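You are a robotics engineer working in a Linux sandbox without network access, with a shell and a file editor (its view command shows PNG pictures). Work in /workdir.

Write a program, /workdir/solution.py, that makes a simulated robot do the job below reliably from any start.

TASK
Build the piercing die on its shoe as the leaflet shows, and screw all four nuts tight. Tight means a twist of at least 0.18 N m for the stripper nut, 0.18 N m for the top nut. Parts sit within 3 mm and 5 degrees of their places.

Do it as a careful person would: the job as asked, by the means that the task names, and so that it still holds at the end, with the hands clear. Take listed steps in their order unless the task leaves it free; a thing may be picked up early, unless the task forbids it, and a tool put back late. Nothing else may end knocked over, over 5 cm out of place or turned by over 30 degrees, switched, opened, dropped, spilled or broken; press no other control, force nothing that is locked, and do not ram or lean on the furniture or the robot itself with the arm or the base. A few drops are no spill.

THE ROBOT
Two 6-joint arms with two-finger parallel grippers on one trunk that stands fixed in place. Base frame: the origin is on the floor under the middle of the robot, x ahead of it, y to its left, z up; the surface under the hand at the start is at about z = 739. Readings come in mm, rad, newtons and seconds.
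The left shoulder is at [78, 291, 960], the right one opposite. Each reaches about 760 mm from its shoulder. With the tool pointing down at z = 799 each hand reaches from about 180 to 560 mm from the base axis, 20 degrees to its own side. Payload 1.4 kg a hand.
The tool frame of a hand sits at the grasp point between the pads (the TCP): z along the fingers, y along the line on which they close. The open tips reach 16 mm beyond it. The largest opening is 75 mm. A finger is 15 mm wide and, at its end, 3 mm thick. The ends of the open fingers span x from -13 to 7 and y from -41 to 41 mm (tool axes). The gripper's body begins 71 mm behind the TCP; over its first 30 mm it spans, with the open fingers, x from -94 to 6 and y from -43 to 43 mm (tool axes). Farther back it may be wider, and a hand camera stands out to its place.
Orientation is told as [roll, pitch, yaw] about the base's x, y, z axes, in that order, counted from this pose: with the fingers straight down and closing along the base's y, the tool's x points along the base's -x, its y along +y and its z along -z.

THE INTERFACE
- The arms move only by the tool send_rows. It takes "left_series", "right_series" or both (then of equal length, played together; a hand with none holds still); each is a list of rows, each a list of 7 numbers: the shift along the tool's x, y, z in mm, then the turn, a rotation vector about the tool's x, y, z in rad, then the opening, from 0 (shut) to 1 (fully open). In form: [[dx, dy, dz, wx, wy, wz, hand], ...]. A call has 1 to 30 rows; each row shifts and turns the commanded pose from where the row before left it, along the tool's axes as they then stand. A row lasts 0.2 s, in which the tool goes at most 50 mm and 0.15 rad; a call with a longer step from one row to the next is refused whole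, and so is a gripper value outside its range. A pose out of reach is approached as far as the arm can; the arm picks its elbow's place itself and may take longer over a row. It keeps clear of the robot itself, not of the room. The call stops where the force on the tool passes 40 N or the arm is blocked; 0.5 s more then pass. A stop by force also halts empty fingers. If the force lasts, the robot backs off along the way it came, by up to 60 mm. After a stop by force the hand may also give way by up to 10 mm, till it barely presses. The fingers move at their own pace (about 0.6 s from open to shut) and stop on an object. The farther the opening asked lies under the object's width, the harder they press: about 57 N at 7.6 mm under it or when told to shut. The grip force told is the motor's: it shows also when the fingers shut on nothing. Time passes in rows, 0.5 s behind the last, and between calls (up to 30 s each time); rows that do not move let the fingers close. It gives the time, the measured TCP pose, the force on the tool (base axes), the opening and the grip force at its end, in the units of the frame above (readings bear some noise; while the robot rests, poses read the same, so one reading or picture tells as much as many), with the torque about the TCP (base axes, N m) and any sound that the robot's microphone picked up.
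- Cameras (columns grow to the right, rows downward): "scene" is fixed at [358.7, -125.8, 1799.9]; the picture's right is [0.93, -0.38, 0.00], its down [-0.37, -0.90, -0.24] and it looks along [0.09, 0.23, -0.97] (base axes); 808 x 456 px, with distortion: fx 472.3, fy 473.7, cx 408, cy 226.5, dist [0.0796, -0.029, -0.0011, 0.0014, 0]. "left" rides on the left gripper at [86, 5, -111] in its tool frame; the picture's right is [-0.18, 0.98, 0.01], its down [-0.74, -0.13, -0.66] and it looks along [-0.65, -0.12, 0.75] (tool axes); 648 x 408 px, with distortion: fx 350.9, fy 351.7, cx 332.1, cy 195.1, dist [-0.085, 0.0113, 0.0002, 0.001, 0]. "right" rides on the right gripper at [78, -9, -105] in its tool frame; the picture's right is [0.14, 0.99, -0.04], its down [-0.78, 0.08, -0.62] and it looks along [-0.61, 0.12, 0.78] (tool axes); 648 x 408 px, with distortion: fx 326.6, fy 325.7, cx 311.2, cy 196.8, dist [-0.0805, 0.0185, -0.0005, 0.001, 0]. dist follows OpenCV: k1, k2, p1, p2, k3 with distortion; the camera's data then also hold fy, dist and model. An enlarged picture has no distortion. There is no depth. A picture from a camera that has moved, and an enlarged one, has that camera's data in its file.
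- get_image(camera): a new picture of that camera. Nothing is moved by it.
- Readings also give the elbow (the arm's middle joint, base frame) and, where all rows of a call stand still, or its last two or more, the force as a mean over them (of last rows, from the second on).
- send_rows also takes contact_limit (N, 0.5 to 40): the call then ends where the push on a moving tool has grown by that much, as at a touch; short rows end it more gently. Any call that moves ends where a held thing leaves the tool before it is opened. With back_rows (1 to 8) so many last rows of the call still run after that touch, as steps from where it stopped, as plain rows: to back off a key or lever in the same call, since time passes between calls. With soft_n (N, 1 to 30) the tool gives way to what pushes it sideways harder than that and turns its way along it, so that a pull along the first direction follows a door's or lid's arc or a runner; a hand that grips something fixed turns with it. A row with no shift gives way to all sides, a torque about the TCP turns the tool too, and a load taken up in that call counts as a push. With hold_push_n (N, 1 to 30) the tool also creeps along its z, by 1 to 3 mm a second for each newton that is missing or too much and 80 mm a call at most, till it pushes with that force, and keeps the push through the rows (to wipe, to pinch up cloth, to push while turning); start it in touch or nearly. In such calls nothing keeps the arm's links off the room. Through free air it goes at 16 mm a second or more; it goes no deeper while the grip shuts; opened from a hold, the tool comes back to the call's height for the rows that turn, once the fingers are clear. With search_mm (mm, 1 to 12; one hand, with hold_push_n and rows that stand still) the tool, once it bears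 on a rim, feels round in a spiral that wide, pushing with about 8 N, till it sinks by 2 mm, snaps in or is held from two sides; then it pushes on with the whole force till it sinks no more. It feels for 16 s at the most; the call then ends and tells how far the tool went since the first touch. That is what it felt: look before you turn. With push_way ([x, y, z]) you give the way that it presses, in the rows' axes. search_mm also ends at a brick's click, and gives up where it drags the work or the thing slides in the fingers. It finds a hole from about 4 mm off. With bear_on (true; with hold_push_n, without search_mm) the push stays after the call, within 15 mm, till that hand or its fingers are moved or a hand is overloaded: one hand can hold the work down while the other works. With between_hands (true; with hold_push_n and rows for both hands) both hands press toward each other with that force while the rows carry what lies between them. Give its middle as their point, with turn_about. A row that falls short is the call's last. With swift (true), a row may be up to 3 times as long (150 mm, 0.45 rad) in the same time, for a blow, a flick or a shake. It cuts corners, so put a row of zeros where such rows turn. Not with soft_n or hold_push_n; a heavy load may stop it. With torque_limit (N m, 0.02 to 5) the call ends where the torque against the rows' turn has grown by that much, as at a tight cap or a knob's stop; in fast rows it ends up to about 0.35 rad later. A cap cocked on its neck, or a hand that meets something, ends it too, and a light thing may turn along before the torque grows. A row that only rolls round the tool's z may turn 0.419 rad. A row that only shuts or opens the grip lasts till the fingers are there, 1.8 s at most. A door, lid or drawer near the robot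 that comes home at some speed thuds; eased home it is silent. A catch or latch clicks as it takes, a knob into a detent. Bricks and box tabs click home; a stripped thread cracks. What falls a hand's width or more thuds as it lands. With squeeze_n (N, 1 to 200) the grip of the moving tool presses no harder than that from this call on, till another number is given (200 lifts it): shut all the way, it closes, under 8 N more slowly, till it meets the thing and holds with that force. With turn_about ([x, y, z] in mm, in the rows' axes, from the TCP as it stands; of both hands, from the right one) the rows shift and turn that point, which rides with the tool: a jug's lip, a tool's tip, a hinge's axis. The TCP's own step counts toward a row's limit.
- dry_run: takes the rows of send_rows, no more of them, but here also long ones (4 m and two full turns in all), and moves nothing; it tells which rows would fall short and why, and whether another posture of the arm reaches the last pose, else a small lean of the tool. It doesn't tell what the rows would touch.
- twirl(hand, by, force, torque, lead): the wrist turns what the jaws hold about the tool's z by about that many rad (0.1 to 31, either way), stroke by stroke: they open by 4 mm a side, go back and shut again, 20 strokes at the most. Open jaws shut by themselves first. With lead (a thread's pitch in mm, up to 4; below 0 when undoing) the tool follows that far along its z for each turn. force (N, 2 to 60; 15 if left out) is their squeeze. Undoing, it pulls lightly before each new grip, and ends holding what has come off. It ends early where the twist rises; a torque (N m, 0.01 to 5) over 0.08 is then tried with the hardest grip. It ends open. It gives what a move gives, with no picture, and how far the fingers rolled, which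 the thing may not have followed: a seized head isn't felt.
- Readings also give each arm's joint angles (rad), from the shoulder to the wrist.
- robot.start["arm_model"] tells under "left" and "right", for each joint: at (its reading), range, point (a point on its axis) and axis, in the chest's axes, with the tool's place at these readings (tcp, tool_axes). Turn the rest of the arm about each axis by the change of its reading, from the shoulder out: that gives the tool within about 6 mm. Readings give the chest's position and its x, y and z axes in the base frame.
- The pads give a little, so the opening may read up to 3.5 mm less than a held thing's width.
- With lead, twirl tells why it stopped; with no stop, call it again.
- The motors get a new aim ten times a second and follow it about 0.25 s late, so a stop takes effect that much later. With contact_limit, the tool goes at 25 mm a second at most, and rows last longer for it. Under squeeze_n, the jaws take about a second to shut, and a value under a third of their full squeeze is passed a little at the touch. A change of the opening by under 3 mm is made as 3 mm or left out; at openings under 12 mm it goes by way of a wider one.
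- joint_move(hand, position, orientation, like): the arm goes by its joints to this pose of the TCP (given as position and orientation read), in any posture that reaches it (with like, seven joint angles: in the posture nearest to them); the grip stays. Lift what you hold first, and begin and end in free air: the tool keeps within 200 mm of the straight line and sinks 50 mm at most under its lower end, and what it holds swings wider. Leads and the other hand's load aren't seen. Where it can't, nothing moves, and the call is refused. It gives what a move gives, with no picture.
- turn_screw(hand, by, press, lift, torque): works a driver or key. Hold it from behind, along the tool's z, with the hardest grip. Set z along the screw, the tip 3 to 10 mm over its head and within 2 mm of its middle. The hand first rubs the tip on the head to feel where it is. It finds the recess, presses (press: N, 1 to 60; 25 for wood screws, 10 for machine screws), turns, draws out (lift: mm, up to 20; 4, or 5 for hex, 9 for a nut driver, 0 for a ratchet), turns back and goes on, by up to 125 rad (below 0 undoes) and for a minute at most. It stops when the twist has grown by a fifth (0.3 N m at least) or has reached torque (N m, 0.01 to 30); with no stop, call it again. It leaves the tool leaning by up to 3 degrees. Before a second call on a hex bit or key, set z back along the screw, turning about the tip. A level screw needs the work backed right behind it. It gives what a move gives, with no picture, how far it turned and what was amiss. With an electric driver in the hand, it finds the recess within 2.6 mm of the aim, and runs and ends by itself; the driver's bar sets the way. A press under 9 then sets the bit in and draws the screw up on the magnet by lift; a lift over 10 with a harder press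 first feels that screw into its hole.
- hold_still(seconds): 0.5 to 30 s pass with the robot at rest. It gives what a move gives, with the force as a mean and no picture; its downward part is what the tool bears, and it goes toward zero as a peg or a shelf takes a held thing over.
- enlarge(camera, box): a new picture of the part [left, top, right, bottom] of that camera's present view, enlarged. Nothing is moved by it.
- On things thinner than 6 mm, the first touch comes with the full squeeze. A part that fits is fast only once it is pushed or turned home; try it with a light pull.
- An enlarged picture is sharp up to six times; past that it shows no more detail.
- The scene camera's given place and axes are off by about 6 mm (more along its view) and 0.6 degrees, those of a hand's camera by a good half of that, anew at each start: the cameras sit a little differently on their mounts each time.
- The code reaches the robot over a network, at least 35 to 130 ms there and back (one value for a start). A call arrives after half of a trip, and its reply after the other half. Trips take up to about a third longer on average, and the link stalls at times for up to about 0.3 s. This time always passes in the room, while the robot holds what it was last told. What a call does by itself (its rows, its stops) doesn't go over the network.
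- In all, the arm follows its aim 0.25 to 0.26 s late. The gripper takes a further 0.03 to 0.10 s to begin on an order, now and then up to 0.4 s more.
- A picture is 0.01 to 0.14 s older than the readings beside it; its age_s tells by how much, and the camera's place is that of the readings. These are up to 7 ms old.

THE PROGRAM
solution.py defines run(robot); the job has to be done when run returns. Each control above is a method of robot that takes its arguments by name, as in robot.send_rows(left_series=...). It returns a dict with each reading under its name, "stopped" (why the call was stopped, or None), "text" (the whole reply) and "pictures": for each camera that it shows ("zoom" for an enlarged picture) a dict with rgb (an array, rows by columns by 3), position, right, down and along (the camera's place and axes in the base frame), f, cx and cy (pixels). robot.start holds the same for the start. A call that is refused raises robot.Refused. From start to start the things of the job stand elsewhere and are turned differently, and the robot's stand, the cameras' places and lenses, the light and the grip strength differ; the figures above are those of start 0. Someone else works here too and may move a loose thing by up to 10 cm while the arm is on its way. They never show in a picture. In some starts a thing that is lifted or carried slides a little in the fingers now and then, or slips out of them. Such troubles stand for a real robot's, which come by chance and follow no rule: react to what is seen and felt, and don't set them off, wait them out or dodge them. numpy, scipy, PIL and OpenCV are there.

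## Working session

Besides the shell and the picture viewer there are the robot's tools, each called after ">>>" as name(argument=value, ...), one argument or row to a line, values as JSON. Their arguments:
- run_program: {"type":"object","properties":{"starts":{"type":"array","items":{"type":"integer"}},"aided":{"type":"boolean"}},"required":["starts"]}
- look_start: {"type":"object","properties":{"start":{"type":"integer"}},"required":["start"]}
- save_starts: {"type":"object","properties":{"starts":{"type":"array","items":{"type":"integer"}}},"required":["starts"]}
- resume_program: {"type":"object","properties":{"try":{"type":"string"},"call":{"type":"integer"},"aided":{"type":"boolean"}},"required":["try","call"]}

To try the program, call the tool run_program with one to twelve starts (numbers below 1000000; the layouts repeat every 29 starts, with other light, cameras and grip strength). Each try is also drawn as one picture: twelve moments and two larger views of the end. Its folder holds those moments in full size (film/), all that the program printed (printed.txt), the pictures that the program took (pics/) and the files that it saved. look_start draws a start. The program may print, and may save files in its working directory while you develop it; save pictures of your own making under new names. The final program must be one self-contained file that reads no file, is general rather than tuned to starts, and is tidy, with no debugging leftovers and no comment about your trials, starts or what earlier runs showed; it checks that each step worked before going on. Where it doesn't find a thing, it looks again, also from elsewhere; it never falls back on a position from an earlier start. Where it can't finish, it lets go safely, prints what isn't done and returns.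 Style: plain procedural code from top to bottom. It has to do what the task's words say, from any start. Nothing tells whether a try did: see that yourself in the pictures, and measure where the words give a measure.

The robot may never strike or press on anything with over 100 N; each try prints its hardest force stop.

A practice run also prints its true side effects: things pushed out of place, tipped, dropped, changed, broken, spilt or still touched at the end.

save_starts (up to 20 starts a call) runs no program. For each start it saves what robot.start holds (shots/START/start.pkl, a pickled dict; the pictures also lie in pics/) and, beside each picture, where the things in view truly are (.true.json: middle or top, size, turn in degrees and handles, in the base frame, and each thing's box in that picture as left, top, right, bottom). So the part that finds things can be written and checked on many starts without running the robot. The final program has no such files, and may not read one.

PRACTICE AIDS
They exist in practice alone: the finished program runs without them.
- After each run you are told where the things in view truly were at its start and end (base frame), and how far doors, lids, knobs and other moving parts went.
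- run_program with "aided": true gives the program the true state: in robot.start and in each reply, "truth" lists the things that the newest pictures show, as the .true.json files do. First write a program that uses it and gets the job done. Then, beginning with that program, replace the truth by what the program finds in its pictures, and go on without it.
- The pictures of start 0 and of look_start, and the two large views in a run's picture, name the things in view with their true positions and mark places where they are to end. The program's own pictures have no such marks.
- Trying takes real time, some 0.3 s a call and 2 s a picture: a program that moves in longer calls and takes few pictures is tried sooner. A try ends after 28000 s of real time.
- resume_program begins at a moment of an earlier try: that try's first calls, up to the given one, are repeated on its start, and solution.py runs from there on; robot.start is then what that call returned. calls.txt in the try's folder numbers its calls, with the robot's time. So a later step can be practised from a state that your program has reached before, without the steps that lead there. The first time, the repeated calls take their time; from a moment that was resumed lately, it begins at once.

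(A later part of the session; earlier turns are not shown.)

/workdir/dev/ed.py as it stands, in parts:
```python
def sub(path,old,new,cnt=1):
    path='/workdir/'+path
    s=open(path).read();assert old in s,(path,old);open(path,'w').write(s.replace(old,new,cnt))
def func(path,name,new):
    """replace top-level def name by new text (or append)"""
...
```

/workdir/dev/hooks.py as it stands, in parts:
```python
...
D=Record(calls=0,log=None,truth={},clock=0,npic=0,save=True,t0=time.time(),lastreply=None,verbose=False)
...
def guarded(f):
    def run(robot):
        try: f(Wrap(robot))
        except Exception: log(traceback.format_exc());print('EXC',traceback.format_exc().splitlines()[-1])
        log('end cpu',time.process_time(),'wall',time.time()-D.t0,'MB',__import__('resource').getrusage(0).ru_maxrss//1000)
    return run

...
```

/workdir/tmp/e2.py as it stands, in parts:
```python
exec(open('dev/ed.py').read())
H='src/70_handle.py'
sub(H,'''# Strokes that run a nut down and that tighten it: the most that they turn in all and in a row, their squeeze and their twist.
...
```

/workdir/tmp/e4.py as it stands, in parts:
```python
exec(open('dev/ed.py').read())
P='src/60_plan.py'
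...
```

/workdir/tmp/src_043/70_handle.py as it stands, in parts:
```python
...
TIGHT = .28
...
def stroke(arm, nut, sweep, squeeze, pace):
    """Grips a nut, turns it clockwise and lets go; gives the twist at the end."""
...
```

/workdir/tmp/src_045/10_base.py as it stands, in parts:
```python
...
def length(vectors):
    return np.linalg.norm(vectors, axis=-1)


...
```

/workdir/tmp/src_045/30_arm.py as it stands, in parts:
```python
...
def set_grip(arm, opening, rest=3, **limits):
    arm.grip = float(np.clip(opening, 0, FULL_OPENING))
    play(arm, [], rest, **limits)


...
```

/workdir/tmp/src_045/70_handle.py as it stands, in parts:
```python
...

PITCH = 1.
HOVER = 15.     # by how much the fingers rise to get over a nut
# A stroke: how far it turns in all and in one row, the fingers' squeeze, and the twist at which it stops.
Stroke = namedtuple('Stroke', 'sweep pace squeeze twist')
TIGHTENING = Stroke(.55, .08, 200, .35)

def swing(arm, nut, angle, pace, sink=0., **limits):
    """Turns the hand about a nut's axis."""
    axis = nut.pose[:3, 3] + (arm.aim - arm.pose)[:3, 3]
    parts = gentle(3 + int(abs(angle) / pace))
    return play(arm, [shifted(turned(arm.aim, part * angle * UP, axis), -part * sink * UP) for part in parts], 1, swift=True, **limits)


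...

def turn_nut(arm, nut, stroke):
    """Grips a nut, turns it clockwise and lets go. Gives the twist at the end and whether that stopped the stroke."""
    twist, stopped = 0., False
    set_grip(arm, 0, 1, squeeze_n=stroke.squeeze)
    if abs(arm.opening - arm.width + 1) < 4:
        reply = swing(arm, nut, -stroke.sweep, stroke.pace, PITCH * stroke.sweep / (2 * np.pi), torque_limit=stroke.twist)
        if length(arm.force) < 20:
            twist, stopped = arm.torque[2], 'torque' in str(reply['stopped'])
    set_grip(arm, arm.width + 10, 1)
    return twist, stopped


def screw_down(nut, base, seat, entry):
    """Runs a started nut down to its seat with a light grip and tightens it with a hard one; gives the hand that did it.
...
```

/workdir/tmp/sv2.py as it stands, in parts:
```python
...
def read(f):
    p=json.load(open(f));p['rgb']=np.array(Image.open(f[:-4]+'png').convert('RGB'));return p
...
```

```bash
cd /workdir; for s in 20 24 106; do echo == $s; awk '/FIT stripper nut/{f=1} f' runs/045_start$s/log.txt | grep -vE "  fit |two |cross" | cut -c1-210 | grep -vE "^\s+(File|\^|return|try|run|build)" | tail -42; done
```

```text
== 20
[267 403]    height 5.7 124 
[267 403]    steer 0 [ 1.4 -0.   0.2  0.1 -0.3  0.8]
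[268 405]    steer 1 [-1.4  0.  -0.2  0.1  0.2  0. ]
[271 412]   stroke 4.01 35 twist 0.010 F [ 0.86 -0.76 -0.59] (401,66,807 y-150 t10) shoe(402,102,-0.3 y-90 l0)
[275 418]    height 4.82 125 
[275 418]    steer 0 [ 0.6  1.2 -2.   0.2  0.2 -0.5]
[276 420]    steer 1 [1.  0.3 1.4 0.1 0.1 0.4]
[279 429]   stroke 4.01 35 twist 0.080 F [-1.01  0.17  0.73] (402,65,810 y-150 t10) shoe(401,101,0.7 y-90 l0)
[283 436]    height 4.22 126 
[283 436]    steer 0 [-1.5  1.2 -0.2  0.2  0.1 -0.1]
[284 437]    steer 1 [ 1.4 -0.3  1.4 -0.  -0.1  0.5]
[287 447]   stroke 4.01 35 twist 0.030 F [ 0.82 -0.69  0.28] (402,65,809 y-150 t9) shoe(400,101,0.7 y-90 l0)
[291 454]    height 3.58 127 
[291 454]    steer 0 [-1.7 -2.  -0.1 -0.2  0.1 -0.3]
[292 455]    steer 1 [ 1.3 -0.2  1.1 -0.1 -0.3  0.4]
[295 463]   stroke 4.01 35 twist 0.070 F [-1.1   0.78  0.75] (402,66,810 y-150 t10) shoe(401,101,0.7 y-90 l0)
[299 470]    height 2.85 128 
[299 470]    steer 0 [ 0.6 -2.9  0.6 -0.1 -0.1 -0.4]
[300 471]    steer 1 [ 0.9  0.6  1.3  0.  -0.3  0.4]
[303 480]   stroke 4.01 35 twist 0.080 F [ 2.05 -1.64  0.52] (401,66,807 y-149 t10) shoe(401,101,0.6 y-90 l0)
[307 486]    height 1.86 129 
[307 486]    steer 0 [-0.9  0.7 -0.   0.1  0.1 -0.2]
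[308 487]    steer 1 [ 1.2 -0.7  1.7  0.1 -0.2  0.1]
[311 495]   stroke 4.01 35 twist 0.020 F [ 1.01 -1.18  0.69] (402,66,806 y-150 t10) shoe(401,101,0.6 y-90 l0)
[315 502]    height 1.55 130 
[315 502]    steer 0 [-0.1  0.7 -0.3  0.2 -0.1 -0.4]
[317 504]    steer 2 [-0.4 -0.1  0.1 -0.1  0.1  0.1]
[320 512]   stroke 4.01 35 twist 0.060 F [-0.51 -0.09  0.72] (403,66,805 y-150 t10) shoe(401,101,0.6 y-90 l0)
[324 519]    height 0.32 131 
[324 519]    steer 0 [-0.6 -1.8 -1.6 -0.1  0.1  0.2]
[325 520]    steer 1 [ 1.1  0.7  1.3  0.2 -0.1  0.3]
[327 525]   ! send_rows stopped in row 16 (left hand): the torque grew by the amount asked; the commanded pose is now the measured one {'stopped in row 16 (left hand)': 'the torque grew by the amount asked; the
[328 526]   stroke 4.01 35 twist -0.160S F [-0.82  0.98 -0.46] (400,63,805 y-52 t10) shoe(401,101,1.5 y-90 l0)
[329 527] Traceback (most recent call last):
    for place in sorted(step.places,key=lambda x:-carry(base.pose,[x,0,0])[0]): build(step,place)
                                                                                ~~~~~^^^^^^^^^^^^
    arm = screw_down(thing, base, seat, entry)
    idle += [twist] * (0 < twist < .1 and not stopped)
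            ~~~~~~~~^~~~~~~~~~~~~~~~~~~~~~~~~~~~~~~~~~
TypeError: can't multiply sequence by non-int of type 'numpy.bool'

[329 527] end cpu 79.17 wall 1277.98 MB 200
== 24
[225 349] FIT stripper nut 36
[225 349] GRIP stripper nut(258,-67,-0.0 y0 l0) right cost 1.08 take (259,-67,754 y60 t0) give (418,-36,795 y129 t0)
[226 352]    travel right (259,-67,793 y60 t0) miss [-0.8  0.1  0.2  0.1 -0.1 -0.2]
[228 354]    steer 1 [ 1.4 -0.5  0.1 -0.1 -0.   0. ]
[230 355]    steer 1 [-1.   1.1 -0.9 -0.1  0.2  0.3]
[232 356]    steer 1 [ 1.2 -0.4  0.1  0.  -0.2 -0.4]
[233 358]   gripped 22.0 of 22.72 stripper nut(255,-68,1.9 y0 l0)
[236 363]    travel right (418,-36,819 y129 t1) miss [-0.2 -0.2 -1.  -0.2  0.2  0.1]
[238 363]   LOOKOUT (456,173,931 y-100 t43) worker (418,-36,818 y129 t1) cpu 0.09
[239 368]    travel left (456,173,931 y-100 t43) miss [-1.5  2.1 -0.1  0.6  0.4  0.2]
[243 370]   miss [ -1.6  -0.5 -16.2   3.6   3.2   0.1] axis [ -1.6  -0.5 -16.2] push 0.0 ERR [-0.6  0.6  0.5] tilt 1
[248 374]   miss [-0.3  0.6 -5.4  2.7  1.7  1.3] axis [-0.3  0.6 -5.4] push 5.47 ERR [0.3 0.3 0.6] tilt 0
[248 374]   WORK True 9
[248 374]   inserted
[249 380]    travel left (270,430,964 y29 t9) miss [ 0.6 -0.4 -1.7 -0.2 -0.2 -0. ]
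[253 385]   miss [ 0.5  0.5 -4.8  4.2 -0.8 92.7] axis [-0.   0.  -3.8] push -5.17 ERR [ 0.1 -0.7 -0. ] tilt 0
[254 387]   nut started
[257 394]    travel right (420,-39,825 y150 t10) miss [ 1.5 -0.5  1.6 -0.1 -0.2 -0.5]
[262 399]    steer 3 [-0.2  0.3 -0.4 -0.1 -0.1  0.1]
[264 399]    height 5.03 122 ERR [ 0.2 -0.4  0.2] tilt 0
[264 399]    steer 0 [-0.3  1.3 -1.  -0.1 -0.1  0.1]
[265 400]    steer 1 [0.2 0.5 1.5 0.4 0.1 0.2]
[268 409]   stroke 4.01 35 twist 0.000 F [-0.56 -0.52 -0.64] (418,-36,800 y-80 t10) shoe(384,-30,0.4 y-11 l1)
[269 410] Traceback (most recent call last):
    for place in sorted(step.places,key=lambda x:-carry(base.pose,[x,0,0])[0]): build(step,place)
                                                                                ~~~~~^^^^^^^^^^^^
    arm = screw_down(thing, base, seat, entry)
    idle += [twist] * (0 < twist < .1 and not stopped)
            ~~~~~~~~^~~~~~~~~~~~~~~~~~~~~~~~~~~~~~~~~~
TypeError: can't multiply sequence by non-int of type 'numpy.bool'

[269 410] end cpu 76.02 wall 750.99 MB 165
== 106
[308 499]    height 3.44 131 
[308 499]    steer 0 [-1.2 -0.7  0.   0.3  0.1 -0. ]
[309 501]    steer 1 [ 0.3  0.6 -0.3 -0.   0.1  0. ]
[312 510]   stroke 4.19 35 twist 0.070 F [ 0.49 -1.11  0.04] (321,147,800 y-150 t1) shoe(292,165,-0.9 y-30 l0)
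[316 516]    height 2.69 132 
[316 516]    steer 0 [ 0.4  0.7 -0.2 -0.   0.3 -0.1]
[317 518]    steer 1 [-0.   0.2 -0.2  0.3 -0.2  0.1]
[320 528]   stroke 4.19 35 twist 0.080 F [ 1.36 -1.22 -1.21] (321,146,800 y-150 t1) shoe(291,164,-1.0 y-30 l0)
[324 535]    height 2.03 133 
[324 535]    steer 0 [-0.6 -1.7 -0.4  0.1 -0.2 -0.2]
[325 536]    steer 1 [-0.5  0.6  0.1 -0.2 -0.   0. ]
[328 545]   stroke 4.19 35 twist 0.060 F [ 1.25 -1.01 -0.91] (321,146,799 y-150 t1) shoe(292,165,-1.0 y-30 l0)
[332 551]    height 1.42 134 
[332 551]    steer 0 [ 0.6  0.7  0.2  0.   0.1 -0.3]
[333 553]    steer 1 [-0.2  0.5 -0.3 -0.1  0.   0.1]
[336 565]   stroke 4.19 35 twist 0.050 F [ 0.85 -1.19 -0.74] (320,147,799 y-150 t0) shoe(291,164,-0.9 y-30 l0)
[340 571]    height 1.09 135 
[340 571]    steer 0 [ 0.1 -1.4 -0.5 -0.3 -0.2 -0.2]
[341 573]    steer 1 [-0.2  0.   0.1  0.1 -0.1  0.2]
[344 584]   stroke 4.19 35 twist 0.080 F [ 0.55 -0.76 -0.75] (321,147,798 y-150 t1) shoe(291,164,-1.1 y-30 l0)
[348 590]    height 0.37 136 
[348 590]    steer 0 [ 1.3 -0.6  0.8  0.1  0.1 -0.1]
[349 592]    steer 1 [-0.9  0.3 -0.4 -0.  -0.3  0.3]
[352 602]   stroke 4.19 35 twist 0.020 F [-0.18 -0.27 -1.25] (321,147,798 y-150 t0) shoe(291,164,-1.1 y-30 l0)
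[356 607]    height 0.75 137 
[356 607]    steer 0 [ 1.  -2.  -2.2 -0.2 -0.3 -0.1]
[357 609]    steer 1 [-0.1 -0.9  0.7  0.2  0.2  0.1]
[360 614]   stroke 0.55 200 twist 0.040 F [-1.13  0.51 -0.31] (322,147,800 y-45 t0) shoe(292,166,-1.0 y-30 l1)
[364 619]    height -0.48 138 
[364 619]    steer 0 [ 1.6  0.6  1.2 -0.3 -0.2 -0.3]
[365 620]    steer 1 [-0.1  0.6 -0.6  0.2  0.2  0.1]
[367 623]   ! send_rows stopped in row 4 (left hand): the torque grew by the amount asked; the commanded pose is now the measured one {'stopped in row 4 (left hand)': 'the torque grew by the amount asked; the c
[368 624]   stroke 4.19 35 twist -0.130S F [ 1.39 -0.48  0.08] (321,150,797 y78 t1) shoe(291,164,-0.8 y-30 l0)
[369 626] Traceback (most recent call last):
    for place in sorted(step.places,key=lambda x:-carry(base.pose,[x,0,0])[0]): build(step,place)
                                                                                ~~~~~^^^^^^^^^^^^
    arm = screw_down(thing, base, seat, entry)
    idle += [twist] * (0 < twist < .1 and not stopped)
            ~~~~~~~~^~~~~~~~~~~~~~~~~~~~~~~~~~~~~~~~~~
TypeError: can't multiply sequence by non-int of type 'numpy.bool'

[369 626] end cpu 78.75 wall 1736.3 MB 183
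```

```bash
cd /workdir && cat > tmp/e5.py <<'E'
exec(open('dev/ed.py').read())
H='src/70_handle.py'
sub(H,"TIGHTENING = Stroke(.55, .08, 200, .35)","TIGHTENING = Stroke(.55, .08, 200, .9)")
sub(H,"""            idle += [twist] * (0 < twist < .1 and not stopped)
            twist -= np.median(idle)
            if stroke is TIGHTENING and seen < 3:
                firm += 3 if stopped or twist > .28 else twist > .2
                if firm >= 3:
                    return arm
""","""            if 0 < twist < .1:
                idle.append(twist)
            twist -= np.median(idle)
            if stroke is TIGHTENING and seen < 3 and twist > TIGHT + .02:
                firm += 1
                if firm == 3 or twist > TIGHT + .1:
                    return arm
""")
sub(H,"PITCH = 1.\n","PITCH = 1.\nTIGHT = .18\n")
func(H,'turn_nut','''
def turn_nut(arm, nut, stroke):
    """Grips a nut, turns it clockwise and lets go. Gives the twist at the end of a whole stroke, and whether it was stopped."""
    twist, stopped = 0., False
    set_grip(arm, 0, 1, squeeze_n=stroke.squeeze)
    if abs(arm.opening - arm.width + 1) < 4:
        reply = swing(arm, nut, -stroke.sweep, stroke.pace, PITCH * stroke.sweep / (2 * np.pi), torque_limit=stroke.twist)
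        stopped = bool(reply['stopped'])
        if not stopped and length(arm.force) < 20:
            twist = arm.torque[2]
    set_grip(arm, arm.width + 10, 1)
    return twist, stopped
''')
E
python3 tmp/e5.py; python3 dev/lint.py | grep -E "undefined|unused gl"; sed -n '/^def screw_down/,$p' src/70_handle.py; rm -rf tmp/src_046; cp -r src tmp/src_046; cat > solution.py <<'E'
SRC='/workdir/tmp/src_046'
exec(open('/workdir/dev/hooks.py').read())
D.limit=11000
run=guarded(job)
E
df -h /workdir | tail -1
```

```text
unused globals {'run', '_'}
def screw_down(nut, base, seat, entry):
    """Runs a started nut down to its seat with a light grip and tightens it with a hard one; gives the hand that did it.
    The twist counts as far as it exceeds that of the free strokes, which is the joints' friction.
    """
    nut.pose = shifted(base.pose @ seat, (entry - 1) * UP)
    plan = best_strokes(nut)
    if plan.sweep < .6:
        raise Unfinished('there is no room to turn the %s' % nut.kind)
    arm, height, idle, firm = plan.arm, entry - 1, [.05], 0
    stroke = running = Stroke(plan.sweep, .2, 35, .11)
    start = lambda rise: upright(carry(base.pose @ seat, (height + rise) * UP), (stroke.sweep - plan.sweep) / 2) @ plan.frame
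    park(other_arm(arm))
    arm.width = nut.shape.grips[0][3] * world.scale
    reach_die(arm, base, lambda: start(25))
    set_grip(arm, arm.width + 10)
    steer(arm, start(HOVER), 2)
    try:
        for count in range(int(60 / running.sweep) + 16):
            seen = height_on_axis(arm, nut, base, seat, entry + 2)
            height = np.clip(height + (.3 if count else .8) * (seen - height), 0, entry)
            steer(arm, start(HOVER), 4)
            if steer(arm, start(0), 2.2) > 5 or arm.force[2] > 13:
                raise Unfinished('the fingers do not get round the %s' % nut.kind)
            twist, stopped = turn_nut(arm, nut, stroke)
            if 0 < twist < .1:
                idle.append(twist)
            twist -= np.median(idle)
            if stroke is TIGHTENING and seen < 3 and twist > TIGHT + .02:
                firm += 1
                if firm == 3 or twist > TIGHT + .1:
                    return arm
            height = max(0, height - PITCH * stroke.sweep / (2 * np.pi))
            stroke = TIGHTENING if stopped or twist > .1 or seen < 1 and stroke is running else running
            lower(arm, -HOVER, 8)
            swing(arm, nut, (yaw_of(plan.frame) - yaw_of(arm.pose) + .5) % (2 * np.pi) - .5 + (stroke.sweep - plan.sweep) / 2, .25)
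    finally:
        rise_clear(arm)
    raise Unfinished('the %s does not come tight' % nut.kind)
/dev/vda        252G   14G   68G  18% /
```

>>> run_program(
  starts=[58,59,60,67,70,71,74,76,20,52,57,24],
  aided=true,
)

```text
start 58: the program ran to its end; ended at 3919 s after 2563 calls; force stops 0; side effects: none; picture: runs/046_start58/film.png
truly, at the start (base frame, mm): die shoe middle [528.0, 78.0, 763.0], turned -95.0 degrees; stripper plate middle [517.0, -80.0, 760.0], turned 4.0 degrees; punch plate middle [630.0, 145.0, 756.0], turned 122.0 degrees; backing plate middle [510.0, 333.0, 749.0], turned 68.0 degrees; die button middle [425.0, -243.0, 747.0], turned 170.0 degrees; strip guide middle [426.0, 40.0, 745.0], turned -30.0 degrees; guide pillar middle [651.0, 398.0, 793.0], turned 52.0 degrees; die spring middle [494.0, 434.0, 764.0], turned 163.0 degrees; headed punch middle [648.0, -103.0, 777.0], turned -88.0 degrees; die button middle [584.0, 9.0, 747.0], turned 97.0 degrees; strip guide middle [456.0, 235.0, 745.0], turned -69.0 degrees; guide pillar middle [664.0, 346.0, 793.0], turned 75.0 degrees; die spring middle [392.0, 134.0, 764.0], turned 178.0 degrees; headed punch middle [674.0, -146.0, 777.0], turned 170.0 degrees; stripper nut middle [344.0, 106.0, 746.0], turned -18.0 degrees; top nut middle [362.0, -50.0, 746.0], turned 112.0 degrees
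truly, at the end (base frame, mm): die shoe middle [530.0, 77.0, 763.0], turned -96.0 degrees; stripper plate middle [530.0, 77.0, 776.0], turned 84.0 degrees; punch plate middle [530.0, 76.0, 828.0], turned -96.0 degrees; backing plate middle [371.0, 11.0, 749.0], turned -43.0 degrees; strip guide middle [526.0, 41.0, 767.0], turned -96.0 degrees; guide pillar middle [537.0, 142.0, 789.0], turned -48.0 degrees; die spring middle [524.0, 11.0, 786.0], turned 78.0 degrees; headed punch middle [531.0, 88.0, 804.0], turned -73.0 degrees; strip guide middle [533.0, 113.0, 767.0], turned 84.0 degrees; guide pillar middle [523.0, 11.0, 789.0], turned 18.0 degrees; die spring middle [537.0, 142.0, 786.0], turned -145.0 degrees; headed punch middle [529.0, 65.0, 804.0], turned 172.0 degrees; stripper nut middle [533.0, 113.0, 787.0], turned -29.0 degrees; top nut middle [362.0, -50.0, 746.0], turned 112.0 degrees; stripper nut middle [526.0, 41.0, 787.0], turned 65.0 degrees; top nut middle [431.0, 121.0, 746.0], turned -143.0 degrees
Stopped because a backing plate is not to be found. Not fitted: 1 x backing plate, 2 x top nut.

start 59: the program ran to its end; ended at 2020 s after 1303 calls; force stops 0; side effects: none; picture: runs/046_start59/film.png
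truly, at the start (base frame, mm): die shoe middle [478.0, 29.0, 772.0], turned -98.0 degrees; stripper plate middle [359.0, 146.0, 767.0], turned 123.0 degrees; punch plate middle [610.0, 1.0, 765.0], turned -74.0 degrees; backing plate middle [418.0, -158.0, 758.0], turned -121.0 degrees; die button middle [349.0, 251.0, 756.0], turned 77.0 degrees; strip guide middle [688.0, -301.0, 753.0], turned -91.0 degrees; guide pillar middle [470.0, 257.0, 803.0], turned 179.0 degrees; die spring middle [686.0, 268.0, 773.0], turned 18.0 degrees; headed punch middle [550.0, -126.0, 786.0], turned 175.0 degrees; die button middle [532.0, -271.0, 756.0], turned -31.0 degrees; strip guide middle [348.0, -11.0, 753.0], turned -64.0 degrees; guide pillar middle [458.0, 203.0, 803.0], turned -19.0 degrees; die spring middle [400.0, -292.0, 773.0], turned -80.0 degrees; headed punch middle [551.0, -177.0, 786.0], turned 142.0 degrees; stripper nut middle [279.0, 129.0, 755.0], turned -143.0 degrees; top nut middle [489.0, -244.0, 755.0], turned 142.0 degrees
truly, at the end (base frame, mm): die shoe middle [486.0, 33.0, 772.0], turned -96.0 degrees; stripper plate middle [486.0, 33.0, 785.0], turned 84.0 degrees; punch plate middle [486.0, 33.0, 838.0], turned 83.0 degrees; backing plate middle [485.0, 33.0, 847.0], turned -98.0 degrees; guide pillar middle [478.0, -34.0, 799.0], turned 126.0 degrees; guide pillar middle [493.0, 100.0, 799.0], turned -94.0 degrees; top nut middle [481.0, -3.0, 856.0], turned 119.0 degrees; top nut middle [490.0, 69.0, 856.0], turned -72.0 degrees; clamp nut middle [418.0, 525.0, 755.0], turned 133.0 degrees; flanged bush middle [314.0, -671.0, 761.0], turned -95.0 degrees; tee bolt middle [493.0, 548.0, 782.0], turned -58.0 degrees; nylon roller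 middle [243.0, -702.0, 765.0], turned -72.0 degrees; pillar block middle [464.0, 230.0, 762.0], turned -102.0 degrees; address label middle [484.0, -697.0, 823.0], turned -95.0 degrees; stripper rest middle [356.0, 154.0, 755.0], turned -66.0 degrees; slotted strap middle [469.0, 646.0, 753.0], turned -63.0 degrees
The die is built and its four nuts are tight.

start 60: the program ran to its end; ended at 1822 s after 1203 calls; force stops 0; side effects: none; picture: runs/046_start60/film.png
truly, at the start (base frame, mm): die shoe middle [484.0, -43.0, 765.0], turned -85.0 degrees; stripper plate middle [516.0, 104.0, 759.0], turned -65.0 degrees; punch plate middle [644.0, -89.0, 757.0], turned -72.0 degrees; backing plate middle [340.0, -462.0, 750.0], turned -102.0 degrees; die button middle [543.0, -256.0, 748.0], turned 100.0 degrees; strip guide middle [413.0, 167.0, 745.0], turned 28.0 degrees; guide pillar middle [628.0, 111.0, 797.0], turned 141.0 degrees; die spring middle [555.0, -112.0, 766.0], turned -20.0 degrees; headed punch middle [475.0, -323.0, 779.0], turned 3.0 degrees; die button middle [347.0, 163.0, 748.0], turned 55.0 degrees; strip guide middle [386.0, -127.0, 745.0], turned 115.0 degrees; guide pillar middle [628.0, 54.0, 797.0], turned 132.0 degrees; die spring middle [497.0, -198.0, 766.0], turned -63.0 degrees; headed punch middle [478.0, -376.0, 779.0], turned -53.0 degrees; stripper nut middle [348.0, 56.0, 747.0], turned -143.0 degrees; top nut middle [331.0, -288.0, 747.0], turned 66.0 degrees
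truly, at the end (base frame, mm): die shoe middle [484.0, -43.0, 765.0], turned -85.0 degrees; stripper plate middle [485.0, -43.0, 778.0], turned -86.0 degrees; punch plate middle [484.0, -43.0, 834.0], turned -87.0 degrees; backing plate middle [484.0, -43.0, 843.0], turned 93.0 degrees; guide pillar middle [489.0, -113.0, 792.0], turned 116.0 degrees; guide pillar middle [480.0, 27.0, 792.0], turned 73.0 degrees; die spring middle [489.0, -113.0, 789.0], turned -61.0 degrees; top nut middle [482.0, -5.0, 852.0], turned -139.0 degrees; top nut middle [486.0, -82.0, 852.0], turned -162.0 degrees; punch block middle [477.0, -350.0, 754.0], turned -87.0 degrees; clamp nut middle [479.0, 402.0, 746.0], turned 118.0 degrees; slotted strap middle [478.0, 523.0, 745.0], turned -72.0 degrees; nylon roller middle [313.0, -716.0, 756.0], turned -54.0 degrees; tee bolt middle [564.0, 475.0, 774.0], turned -72.0 degrees; stepped packer middle [571.0, 393.0, 763.0], turned -114.0 degrees; flanged bush middle [399.0, -755.0, 754.0], turned -152.0 degrees
The die is built and its four nuts are tight.

start 67: the program ran to its end; ended at 1897 s after 1180 calls; force stops 0; side effects: none; picture: runs/046_start67/film.png
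truly, at the start (base frame, mm): die shoe middle [403.0, 14.0, 760.0], turned 3.0 degrees; stripper plate middle [344.0, -199.0, 755.0], turned -40.0 degrees; punch plate middle [583.0, 55.0, 753.0], turned 69.0 degrees; backing plate middle [456.0, 234.0, 745.0], turned -121.0 degrees; die button middle [715.0, 276.0, 743.0], turned -171.0 degrees; strip guide middle [275.0, 137.0, 740.0], turned 22.0 degrees; guide pillar middle [542.0, 270.0, 792.0], turned 157.0 degrees; die spring middle [447.0, 81.0, 761.0], turned 61.0 degrees; headed punch middle [518.0, -219.0, 775.0], turned 102.0 degrees; die button middle [418.0, -323.0, 743.0], turned 35.0 degrees; strip guide middle [386.0, 93.0, 740.0], turned 58.0 degrees; guide pillar middle [543.0, 211.0, 792.0], turned 167.0 degrees; die spring middle [597.0, -238.0, 761.0], turned 55.0 degrees; headed punch middle [531.0, -272.0, 775.0], turned 58.0 degrees; stripper nut middle [497.0, -127.0, 742.0], turned -170.0 degrees; top nut middle [279.0, 231.0, 742.0], turned 158.0 degrees
truly, at the end (base frame, mm): die shoe middle [404.0, 14.0, 760.0], turned 3.0 degrees; stripper plate middle [404.0, 14.0, 774.0], turned 3.0 degrees; punch plate middle [403.0, 14.0, 830.0], turned 2.0 degrees; backing plate middle [403.0, 15.0, 840.0], turned -178.0 degrees; strip guide middle [365.0, 12.0, 764.0], turned 3.0 degrees; guide pillar middle [475.0, 17.0, 788.0], turned 131.0 degrees; die spring middle [475.0, 17.0, 785.0], turned 93.0 degrees; headed punch middle [416.0, 15.0, 804.0], turned -23.0 degrees; strip guide middle [443.0, 16.0, 764.0], turned -177.0 degrees; guide pillar middle [333.0, 11.0, 788.0], turned -175.0 degrees; die spring middle [333.0, 11.0, 785.0], turned 86.0 degrees; stripper nut middle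 [365.0, 12.0, 786.0], turned 157.0 degrees; top nut middle [365.0, 13.0, 848.0], turned -163.0 degrees; stripper nut middle [443.0, 16.0, 786.0], turned -136.0 degrees; top nut middle [442.0, 15.0, 848.0], turned -58.0 degrees; clamp nut middle [354.0, 491.0, 741.0], turned 146.0 degrees
The die is built and its four nuts are tight.

start 70: the program ran to its end; ended at 2273 s after 1345 calls; force stops 0; side effects: none; picture: runs/046_start70/film.png
truly, at the start (base frame, mm): die shoe middle [416.0, -55.0, 767.0], turned -80.0 degrees; stripper plate middle [594.0, -194.0, 760.0], turned -8.0 degrees; punch plate middle [662.0, -65.0, 759.0], turned -82.0 degrees; backing plate middle [580.0, -3.0, 751.0], turned 103.0 degrees; die button middle [401.0, 242.0, 749.0], turned 157.0 degrees; strip guide middle [399.0, 83.0, 747.0], turned 64.0 degrees; guide pillar middle [649.0, 188.0, 799.0], turned 138.0 degrees; die spring middle [420.0, 327.0, 768.0], turned 176.0 degrees; headed punch middle [639.0, -280.0, 781.0], turned -15.0 degrees; die button middle [476.0, 232.0, 749.0], turned -115.0 degrees; strip guide middle [441.0, -185.0, 747.0], turned 70.0 degrees; guide pillar middle [666.0, 133.0, 799.0], turned 145.0 degrees; die spring middle [554.0, -316.0, 768.0], turned -132.0 degrees; headed punch middle [650.0, -333.0, 781.0], turned -115.0 degrees; stripper nut middle [457.0, -231.0, 748.0], turned 144.0 degrees; top nut middle [645.0, 61.0, 748.0], turned 138.0 degrees
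truly, at the end (base frame, mm): die shoe middle [416.0, -56.0, 767.0], turned -81.0 degrees; stripper plate middle [416.0, -56.0, 780.0], turned 99.0 degrees; punch plate middle [416.0, -55.0, 836.0], turned 98.0 degrees; backing plate middle [417.0, -55.0, 846.0], turned 98.0 degrees; strip guide middle [410.0, -17.0, 770.0], turned 99.0 degrees; guide pillar middle [427.0, -126.0, 795.0], turned 120.0 degrees; die spring middle [405.0, 15.0, 791.0], turned 102.0 degrees; strip guide middle [422.0, -94.0, 770.0], turned 99.0 degrees; guide pillar middle [405.0, 15.0, 795.0], turned 77.0 degrees; die spring middle [427.0, -126.0, 791.0], turned 47.0 degrees; stripper nut middle [410.0, -17.0, 792.0], turned -167.0 degrees; top nut middle [411.0, -17.0, 855.0], turned 19.0 degrees; stripper nut middle [422.0, -94.0, 792.0], turned -90.0 degrees; top nut middle [421.0, -94.0, 855.0], turned -71.0 degrees; clamp nut middle [511.0, 401.0, 748.0], turned 45.0 degrees; flanged bush middle [430.0, -673.0, 756.0], turned -70.0 degrees
The die is built and its four nuts are tight.

start 71: the program ran to its end; ended at 2013 s after 1227 calls; force stops 8, the hardest at 55 N; side effects: none; picture: runs/046_start71/film.png
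truly, at the start (base frame, mm): die shoe middle [451.0, -37.0, 765.0], turned -64.0 degrees; stripper plate middle [456.0, 174.0, 760.0], turned 84.0 degrees; punch plate middle [560.0, 9.0, 758.0], turned 109.0 degrees; backing plate middle [285.0, 60.0, 750.0], turned 152.0 degrees; die button middle [418.0, -196.0, 748.0], turned -101.0 degrees; strip guide middle [423.0, 283.0, 745.0], turned 47.0 degrees; guide pillar middle [568.0, 218.0, 797.0], turned -24.0 degrees; die spring middle [337.0, 134.0, 766.0], turned -82.0 degrees; headed punch middle [556.0, -238.0, 780.0], turned 74.0 degrees; die button middle [311.0, 256.0, 748.0], turned 36.0 degrees; strip guide middle [373.0, -323.0, 745.0], turned 102.0 degrees; guide pillar middle [575.0, 160.0, 797.0], turned -179.0 degrees; die spring middle [266.0, -388.0, 766.0], turned 165.0 degrees; headed punch middle [549.0, -292.0, 780.0], turned 124.0 degrees; stripper nut middle [349.0, 87.0, 747.0], turned -140.0 degrees; top nut middle [352.0, 211.0, 747.0], turned -133.0 degrees
truly, at the end (base frame, mm): die shoe middle [451.0, -37.0, 765.0], turned -64.0 degrees; stripper plate middle [452.0, -38.0, 779.0], turned 116.0 degrees; punch plate middle [451.0, -38.0, 835.0], turned 116.0 degrees; backing plate middle [451.0, -38.0, 845.0], turned 116.0 degrees; strip guide middle [434.0, -3.0, 769.0], turned -64.0 degrees; guide pillar middle [482.0, -101.0, 793.0], turned -40.0 degrees; die spring middle [420.0, 26.0, 790.0], turned -146.0 degrees; strip guide middle [469.0, -72.0, 769.0], turned 116.0 degrees; guide pillar middle [420.0, 26.0, 793.0], turned 133.0 degrees; die spring middle [483.0, -101.0, 790.0], turned -127.0 degrees; top nut middle [293.0, -36.0, 747.0], turned -13.0 degrees; top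 nut middle [468.0, -72.0, 853.0], turned 76.0 degrees; clamp nut middle [402.0, 412.0, 746.0], turned 108.0 degrees; stepped packer middle [442.0, 476.0, 760.0], turned -95.0 degrees; tee bolt middle [507.0, 545.0, 774.0], turned -91.0 degrees; flanged bush middle [405.0, -649.0, 754.0], turned -98.0 degrees
Stopped because a fallen top nut cannot be stood up. Not fitted: 1 x top nut.

start 74: the program ran to its end; ended at 2270 s after 1378 calls; force stops 0; side effects: none; picture: runs/046_start74/film.png
truly, at the start (base frame, mm): die shoe middle [480.0, 69.0, 774.0], turned -87.0 degrees; stripper plate middle [497.0, 254.0, 770.0], turned -99.0 degrees; punch plate middle [636.0, 119.0, 766.0], turned 92.0 degrees; backing plate middle [322.0, -11.0, 759.0], turned 89.0 degrees; die button middle [361.0, 223.0, 757.0], turned -151.0 degrees; strip guide middle [287.0, 85.0, 755.0], turned -152.0 degrees; guide pillar middle [577.0, 296.0, 803.0], turned 18.0 degrees; die spring middle [437.0, 472.0, 774.0], turned -102.0 degrees; headed punch middle [468.0, -225.0, 787.0], turned 69.0 degrees; die button middle [336.0, -299.0, 757.0], turned 59.0 degrees; strip guide middle [314.0, -110.0, 755.0], turned 124.0 degrees; guide pillar middle [566.0, 244.0, 803.0], turned -82.0 degrees; die spring middle [408.0, 108.0, 774.0], turned -7.0 degrees; headed punch middle [480.0, -274.0, 787.0], turned -21.0 degrees; stripper nut middle [398.0, 352.0, 756.0], turned 59.0 degrees; top nut middle [422.0, -98.0, 756.0], turned -8.0 degrees
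truly, at the end (base frame, mm): die shoe middle [490.0, 75.0, 774.0], turned -82.0 degrees; stripper plate middle [490.0, 76.0, 786.0], turned 98.0 degrees; punch plate middle [490.0, 76.0, 838.0], turned -83.0 degrees; backing plate middle [490.0, 76.0, 847.0], turned 97.0 degrees; die button middle [492.0, 63.0, 771.0], turned 8.0 degrees; guide pillar middle [482.0, 141.0, 799.0], turned -56.0 degrees; headed punch middle [489.0, 88.0, 814.0], turned 61.0 degrees; die button middle [488.0, 87.0, 771.0], turned -160.0 degrees; strip guide middle [495.0, 40.0, 777.0], turned 98.0 degrees; guide pillar middle [498.0, 10.0, 799.0], turned -123.0 degrees; die spring middle [482.0, 141.0, 796.0], turned 44.0 degrees; headed punch middle [491.0, 64.0, 814.0], turned -39.0 degrees; top nut middle [494.0, 40.0, 855.0], turned -153.0 degrees; top nut middle [486.0, 111.0, 855.0], turned -164.0 degrees; nylon roller middle [357.0, -686.0, 765.0], turned -97.0 degrees; punch block middle [474.0, -249.0, 763.0], turned -77.0 degrees
The die is built and its four nuts are tight.

start 76: the program ran to its end; ended at 2232 s after 1373 calls; force stops 0; side effects: none; picture: runs/046_start76/film.png
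truly, at the start (base frame, mm): die shoe middle [453.0, -14.0, 764.0], turned -90.0 degrees; stripper plate middle [459.0, 129.0, 758.0], turned -148.0 degrees; punch plate middle [577.0, -45.0, 756.0], turned -55.0 degrees; backing plate middle [344.0, -59.0, 749.0], turned -121.0 degrees; die button middle [553.0, 335.0, 747.0], turned -129.0 degrees; strip guide middle [380.0, 230.0, 744.0], turned -102.0 degrees; guide pillar middle [564.0, 162.0, 794.0], turned -98.0 degrees; die spring middle [429.0, 351.0, 764.0], turned -114.0 degrees; headed punch middle [468.0, -213.0, 777.0], turned -23.0 degrees; die button middle [329.0, -254.0, 747.0], turned 126.0 degrees; strip guide middle [437.0, -362.0, 744.0], turned 157.0 degrees; guide pillar middle [552.0, 107.0, 794.0], turned -140.0 degrees; die spring middle [331.0, -189.0, 764.0], turned -55.0 degrees; headed punch middle [480.0, -264.0, 777.0], turned -22.0 degrees; stripper nut middle [319.0, 102.0, 746.0], turned 50.0 degrees; top nut middle [359.0, -359.0, 746.0], turned 173.0 degrees
truly, at the end (base frame, mm): die shoe middle [454.0, -14.0, 764.0], turned -90.0 degrees; stripper plate middle [454.0, -14.0, 777.0], turned 90.0 degrees; punch plate middle [455.0, -14.0, 831.0], turned -92.0 degrees; backing plate middle [454.0, -13.0, 840.0], turned -92.0 degrees; die button middle [454.0, -27.0, 761.0], turned 149.0 degrees; strip guide middle [454.0, 23.0, 767.0], turned 90.0 degrees; guide pillar middle [456.0, 54.0, 790.0], turned -177.0 degrees; die spring middle [455.0, 54.0, 787.0], turned -127.0 degrees; headed punch middle [454.0, -26.0, 805.0], turned -2.0 degrees; die button middle [454.0, -2.0, 761.0], turned 56.0 degrees; strip guide middle [454.0, -52.0, 767.0], turned 90.0 degrees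; guide pillar middle [453.0, -82.0, 790.0], turned -168.0 degrees; die spring middle [453.0, -82.0, 787.0], turned 23.0 degrees; headed punch middle [455.0, -1.0, 805.0], turned 89.0 degrees; stripper nut middle [455.0, 23.0, 788.0], turned -14.0 degrees; top nut middle [454.0, -51.0, 848.0], turned 132.0 degrees
The die is built and its four nuts are tight.

start 20: the program ran to its end; ended at 1663 s after 1104 calls; force stops 0; side effects: none; picture: runs/046_start20/film.png
truly, at the start (base frame, mm): die shoe middle [400.0, 103.0, 773.0], turned -90.0 degrees; stripper plate middle [387.0, -88.0, 767.0], turned 54.0 degrees; punch plate middle [551.0, 202.0, 765.0], turned 97.0 degrees; backing plate middle [285.0, 188.0, 758.0], turned -83.0 degrees; die button middle [574.0, -138.0, 756.0], turned 99.0 degrees; strip guide middle [312.0, 98.0, 753.0], turned -23.0 degrees; guide pillar middle [386.0, 377.0, 803.0], turned 133.0 degrees; die spring middle [384.0, 567.0, 773.0], turned -133.0 degrees; headed punch middle [528.0, -16.0, 786.0], turned 0.0 degrees; die button middle [284.0, 400.0, 756.0], turned 68.0 degrees; strip guide middle [356.0, 491.0, 753.0], turned -152.0 degrees; guide pillar middle [390.0, 322.0, 803.0], turned 139.0 degrees; die spring middle [295.0, -52.0, 773.0], turned 136.0 degrees; headed punch middle [527.0, -68.0, 786.0], turned 77.0 degrees; stripper nut middle [189.0, 260.0, 755.0], turned 179.0 degrees; top nut middle [232.0, 145.0, 755.0], turned -68.0 degrees
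truly, at the end (base frame, mm): die shoe middle [401.0, 103.0, 773.0], turned -91.0 degrees; stripper plate middle [401.0, 104.0, 786.0], turned -91.0 degrees; punch plate middle [401.0, 103.0, 839.0], turned -92.0 degrees; backing plate middle [402.0, 104.0, 848.0], turned -92.0 degrees; guide pillar middle [399.0, 36.0, 799.0], turned 7.0 degrees; die button middle [401.0, 116.0, 770.0], turned -124.0 degrees; strip guide middle [401.0, 67.0, 776.0], turned 89.0 degrees; guide pillar middle [403.0, 171.0, 799.0], turned 44.0 degrees; top nut middle [402.0, 140.0, 857.0], turned 26.0 degrees; top nut middle [400.0, 66.0, 857.0], turned -89.0 degrees; nylon roller middle [303.0, -506.0, 765.0], turned -128.0 degrees; flanged bush middle [381.0, -475.0, 763.0], turned -130.0 degrees; pillar block middle [388.0, 349.0, 762.0], turned -85.0 degrees; clamp nut middle [257.0, 629.0, 755.0], turned 145.0 degrees; vee pulley middle [410.0, -591.0, 762.0], turned -54.0 degrees; address label middle [550.0, -520.0, 823.0], turned -84.0 degrees
The die is built and its four nuts are tight.

start 52: the program ran to its end; ended at 1833 s after 1220 calls; force stops 0; side effects: none; picture: runs/046_start52/film.png
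truly, at the start (base frame, mm): die shoe middle [356.0, -18.0, 765.0], turned 31.0 degrees; stripper plate middle [384.0, -165.0, 762.0], turned -142.0 degrees; punch plate middle [536.0, -70.0, 758.0], turned -103.0 degrees; backing plate middle [431.0, 165.0, 751.0], turned 91.0 degrees; die button middle [604.0, 209.0, 749.0], turned 82.0 degrees; strip guide middle [281.0, -332.0, 747.0], turned -78.0 degrees; guide pillar middle [521.0, 247.0, 793.0], turned -23.0 degrees; die spring middle [299.0, 308.0, 766.0], turned 89.0 degrees; headed punch middle [514.0, -224.0, 778.0], turned 146.0 degrees; die button middle [255.0, 90.0, 749.0], turned -150.0 degrees; strip guide middle [322.0, 203.0, 747.0], turned 120.0 degrees; guide pillar middle [498.0, 201.0, 793.0], turned -16.0 degrees; die spring middle [519.0, -380.0, 766.0], turned -163.0 degrees; headed punch middle [487.0, -263.0, 778.0], turned 153.0 degrees; stripper nut middle [241.0, 301.0, 748.0], turned 105.0 degrees; top nut middle [333.0, 74.0, 748.0], turned 63.0 degrees
truly, at the end (base frame, mm): die shoe middle [359.0, -19.0, 765.0], turned 29.0 degrees; stripper plate middle [359.0, -19.0, 777.0], turned -150.0 degrees; punch plate middle [358.0, -19.0, 827.0], turned -152.0 degrees; backing plate middle [359.0, -19.0, 835.0], turned -152.0 degrees; guide pillar middle [303.0, -50.0, 790.0], turned 100.0 degrees; strip guide middle [329.0, -36.0, 768.0], turned -150.0 degrees; guide pillar middle [414.0, 11.0, 790.0], turned 93.0 degrees; top nut middle [328.0, -35.0, 843.0], turned 21.0 degrees; stripper nut middle [389.0, -2.0, 788.0], turned -129.0 degrees; top nut middle [389.0, -3.0, 843.0], turned -79.0 degrees; clamp nut middle [321.0, 440.0, 749.0], turned 39.0 degrees; slotted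 strap middle [391.0, 554.0, 748.0], turned -135.0 degrees; stepped packer middle [509.0, 445.0, 763.0], turned -89.0 degrees; tee bolt middle [484.0, 577.0, 776.0], turned -128.0 degrees; stripper rest middle [392.0, -190.0, 750.0], turned 123.0 degrees; flanged bush middle [320.0, -708.0, 757.0], turned -50.0 degrees
The die is built and its four nuts are tight.

start 57: the program ran to its end; ended at 1867 s after 1178 calls; force stops 0; side effects: none; picture: runs/046_start57/film.png
truly, at the start (base frame, mm): die shoe middle [406.0, 121.0, 766.0], turned 102.0 degrees; stripper plate middle [566.0, -206.0, 761.0], turned 177.0 degrees; punch plate middle [629.0, 47.0, 759.0], turned -84.0 degrees; backing plate middle [504.0, 251.0, 752.0], turned -108.0 degrees; die button middle [424.0, 259.0, 750.0], turned 115.0 degrees; strip guide middle [316.0, 301.0, 747.0], turned 127.0 degrees; guide pillar middle [618.0, 266.0, 795.0], turned 42.0 degrees; die spring middle [391.0, 520.0, 767.0], turned -114.0 degrees; headed punch middle [633.0, -102.0, 779.0], turned 45.0 degrees; die button middle [567.0, 74.0, 750.0], turned 162.0 degrees; strip guide middle [457.0, 310.0, 747.0], turned -20.0 degrees; guide pillar middle [584.0, 225.0, 795.0], turned 158.0 degrees; die spring middle [457.0, -39.0, 767.0], turned 62.0 degrees; headed punch middle [627.0, -150.0, 779.0], turned -6.0 degrees; stripper nut middle [378.0, -9.0, 749.0], turned -45.0 degrees; top nut middle [471.0, 20.0, 749.0], turned 135.0 degrees
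truly, at the end (base frame, mm): die shoe middle [406.0, 121.0, 766.0], turned 102.0 degrees; stripper plate middle [406.0, 121.0, 778.0], turned -78.0 degrees; punch plate middle [406.0, 122.0, 829.0], turned 101.0 degrees; backing plate middle [406.0, 122.0, 838.0], turned 101.0 degrees; die button middle [409.0, 110.0, 764.0], turned 116.0 degrees; strip guide middle [399.0, 156.0, 769.0], turned 102.0 degrees; guide pillar middle [393.0, 185.0, 791.0], turned -36.0 degrees; die spring middle [419.0, 58.0, 788.0], turned 167.0 degrees; strip guide middle [414.0, 87.0, 769.0], turned -78.0 degrees; guide pillar middle [419.0, 58.0, 791.0], turned 59.0 degrees; top nut middle [399.0, 156.0, 846.0], turned -31.0 degrees; top nut middle [413.0, 87.0, 846.0], turned -124.0 degrees; nylon roller middle [429.0, -536.0, 757.0], turned -135.0 degrees; stepped packer middle [458.0, 597.0, 765.0], turned -42.0 degrees; flanged bush middle [551.0, -531.0, 756.0], turned -142.0 degrees; slotted strap middle [382.0, 724.0, 748.0], turned -115.0 degrees
The die is built and its four nuts are tight.

start 24: the program ran to its end; ended at 1845 s after 1291 calls; force stops 0; side effects: none; picture: runs/046_start24/film.png
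truly, at the start (base frame, mm): die shoe middle [382.0, -19.0, 765.0], turned 171.0 degrees; stripper plate middle [452.0, -292.0, 761.0], turned -173.0 degrees; punch plate middle [526.0, -15.0, 758.0], turned -55.0 degrees; backing plate middle [438.0, 234.0, 752.0], turned -91.0 degrees; die button middle [617.0, 329.0, 750.0], turned -39.0 degrees; strip guide middle [391.0, 106.0, 747.0], turned 69.0 degrees; guide pillar middle [501.0, 173.0, 794.0], turned 44.0 degrees; die spring middle [561.0, 264.0, 766.0], turned 48.0 degrees; headed punch middle [504.0, -170.0, 778.0], turned 145.0 degrees; die button middle [271.0, 110.0, 750.0], turned 32.0 degrees; strip guide middle [383.0, 358.0, 747.0], turned -150.0 degrees; guide pillar middle [498.0, 121.0, 794.0], turned -120.0 degrees; die spring middle [378.0, -331.0, 766.0], turned -76.0 degrees; headed punch middle [506.0, -218.0, 778.0], turned 18.0 degrees; stripper nut middle [258.0, -59.0, 749.0], turned -87.0 degrees; top nut middle [504.0, 242.0, 749.0], turned 94.0 degrees
truly, at the end (base frame, mm): die shoe middle [379.0, -15.0, 765.0], turned 170.0 degrees; stripper plate middle [379.0, -14.0, 778.0], turned 170.0 degrees; punch plate middle [379.0, -14.0, 828.0], turned -12.0 degrees; backing plate middle [378.0, -15.0, 836.0], turned -11.0 degrees; guide pillar middle [441.0, -27.0, 790.0], turned 17.0 degrees; strip guide middle [413.0, -21.0, 768.0], turned 170.0 degrees; guide pillar middle [316.0, -3.0, 790.0], turned -9.0 degrees; top nut middle [345.0, -7.0, 844.0], turned -107.0 degrees; top nut middle [413.0, -21.0, 844.0], turned -94.0 degrees; clamp nut middle [393.0, 561.0, 749.0], turned 120.0 degrees; stripper rest middle [477.0, -302.0, 750.0], turned 167.0 degrees; flanged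 bush middle [368.0, -646.0, 756.0], turned -130.0 degrees; address label middle [469.0, -666.0, 817.0], turned -95.0 degrees; nylon roller middle [300.0, -703.0, 757.0], turned -46.0 degrees; stepped packer middle [536.0, 494.0, 765.0], turned -88.0 degrees; tee bolt middle [498.0, 603.0, 776.0], turned -137.0 degrees
The die is built and its four nuts are tight.
```

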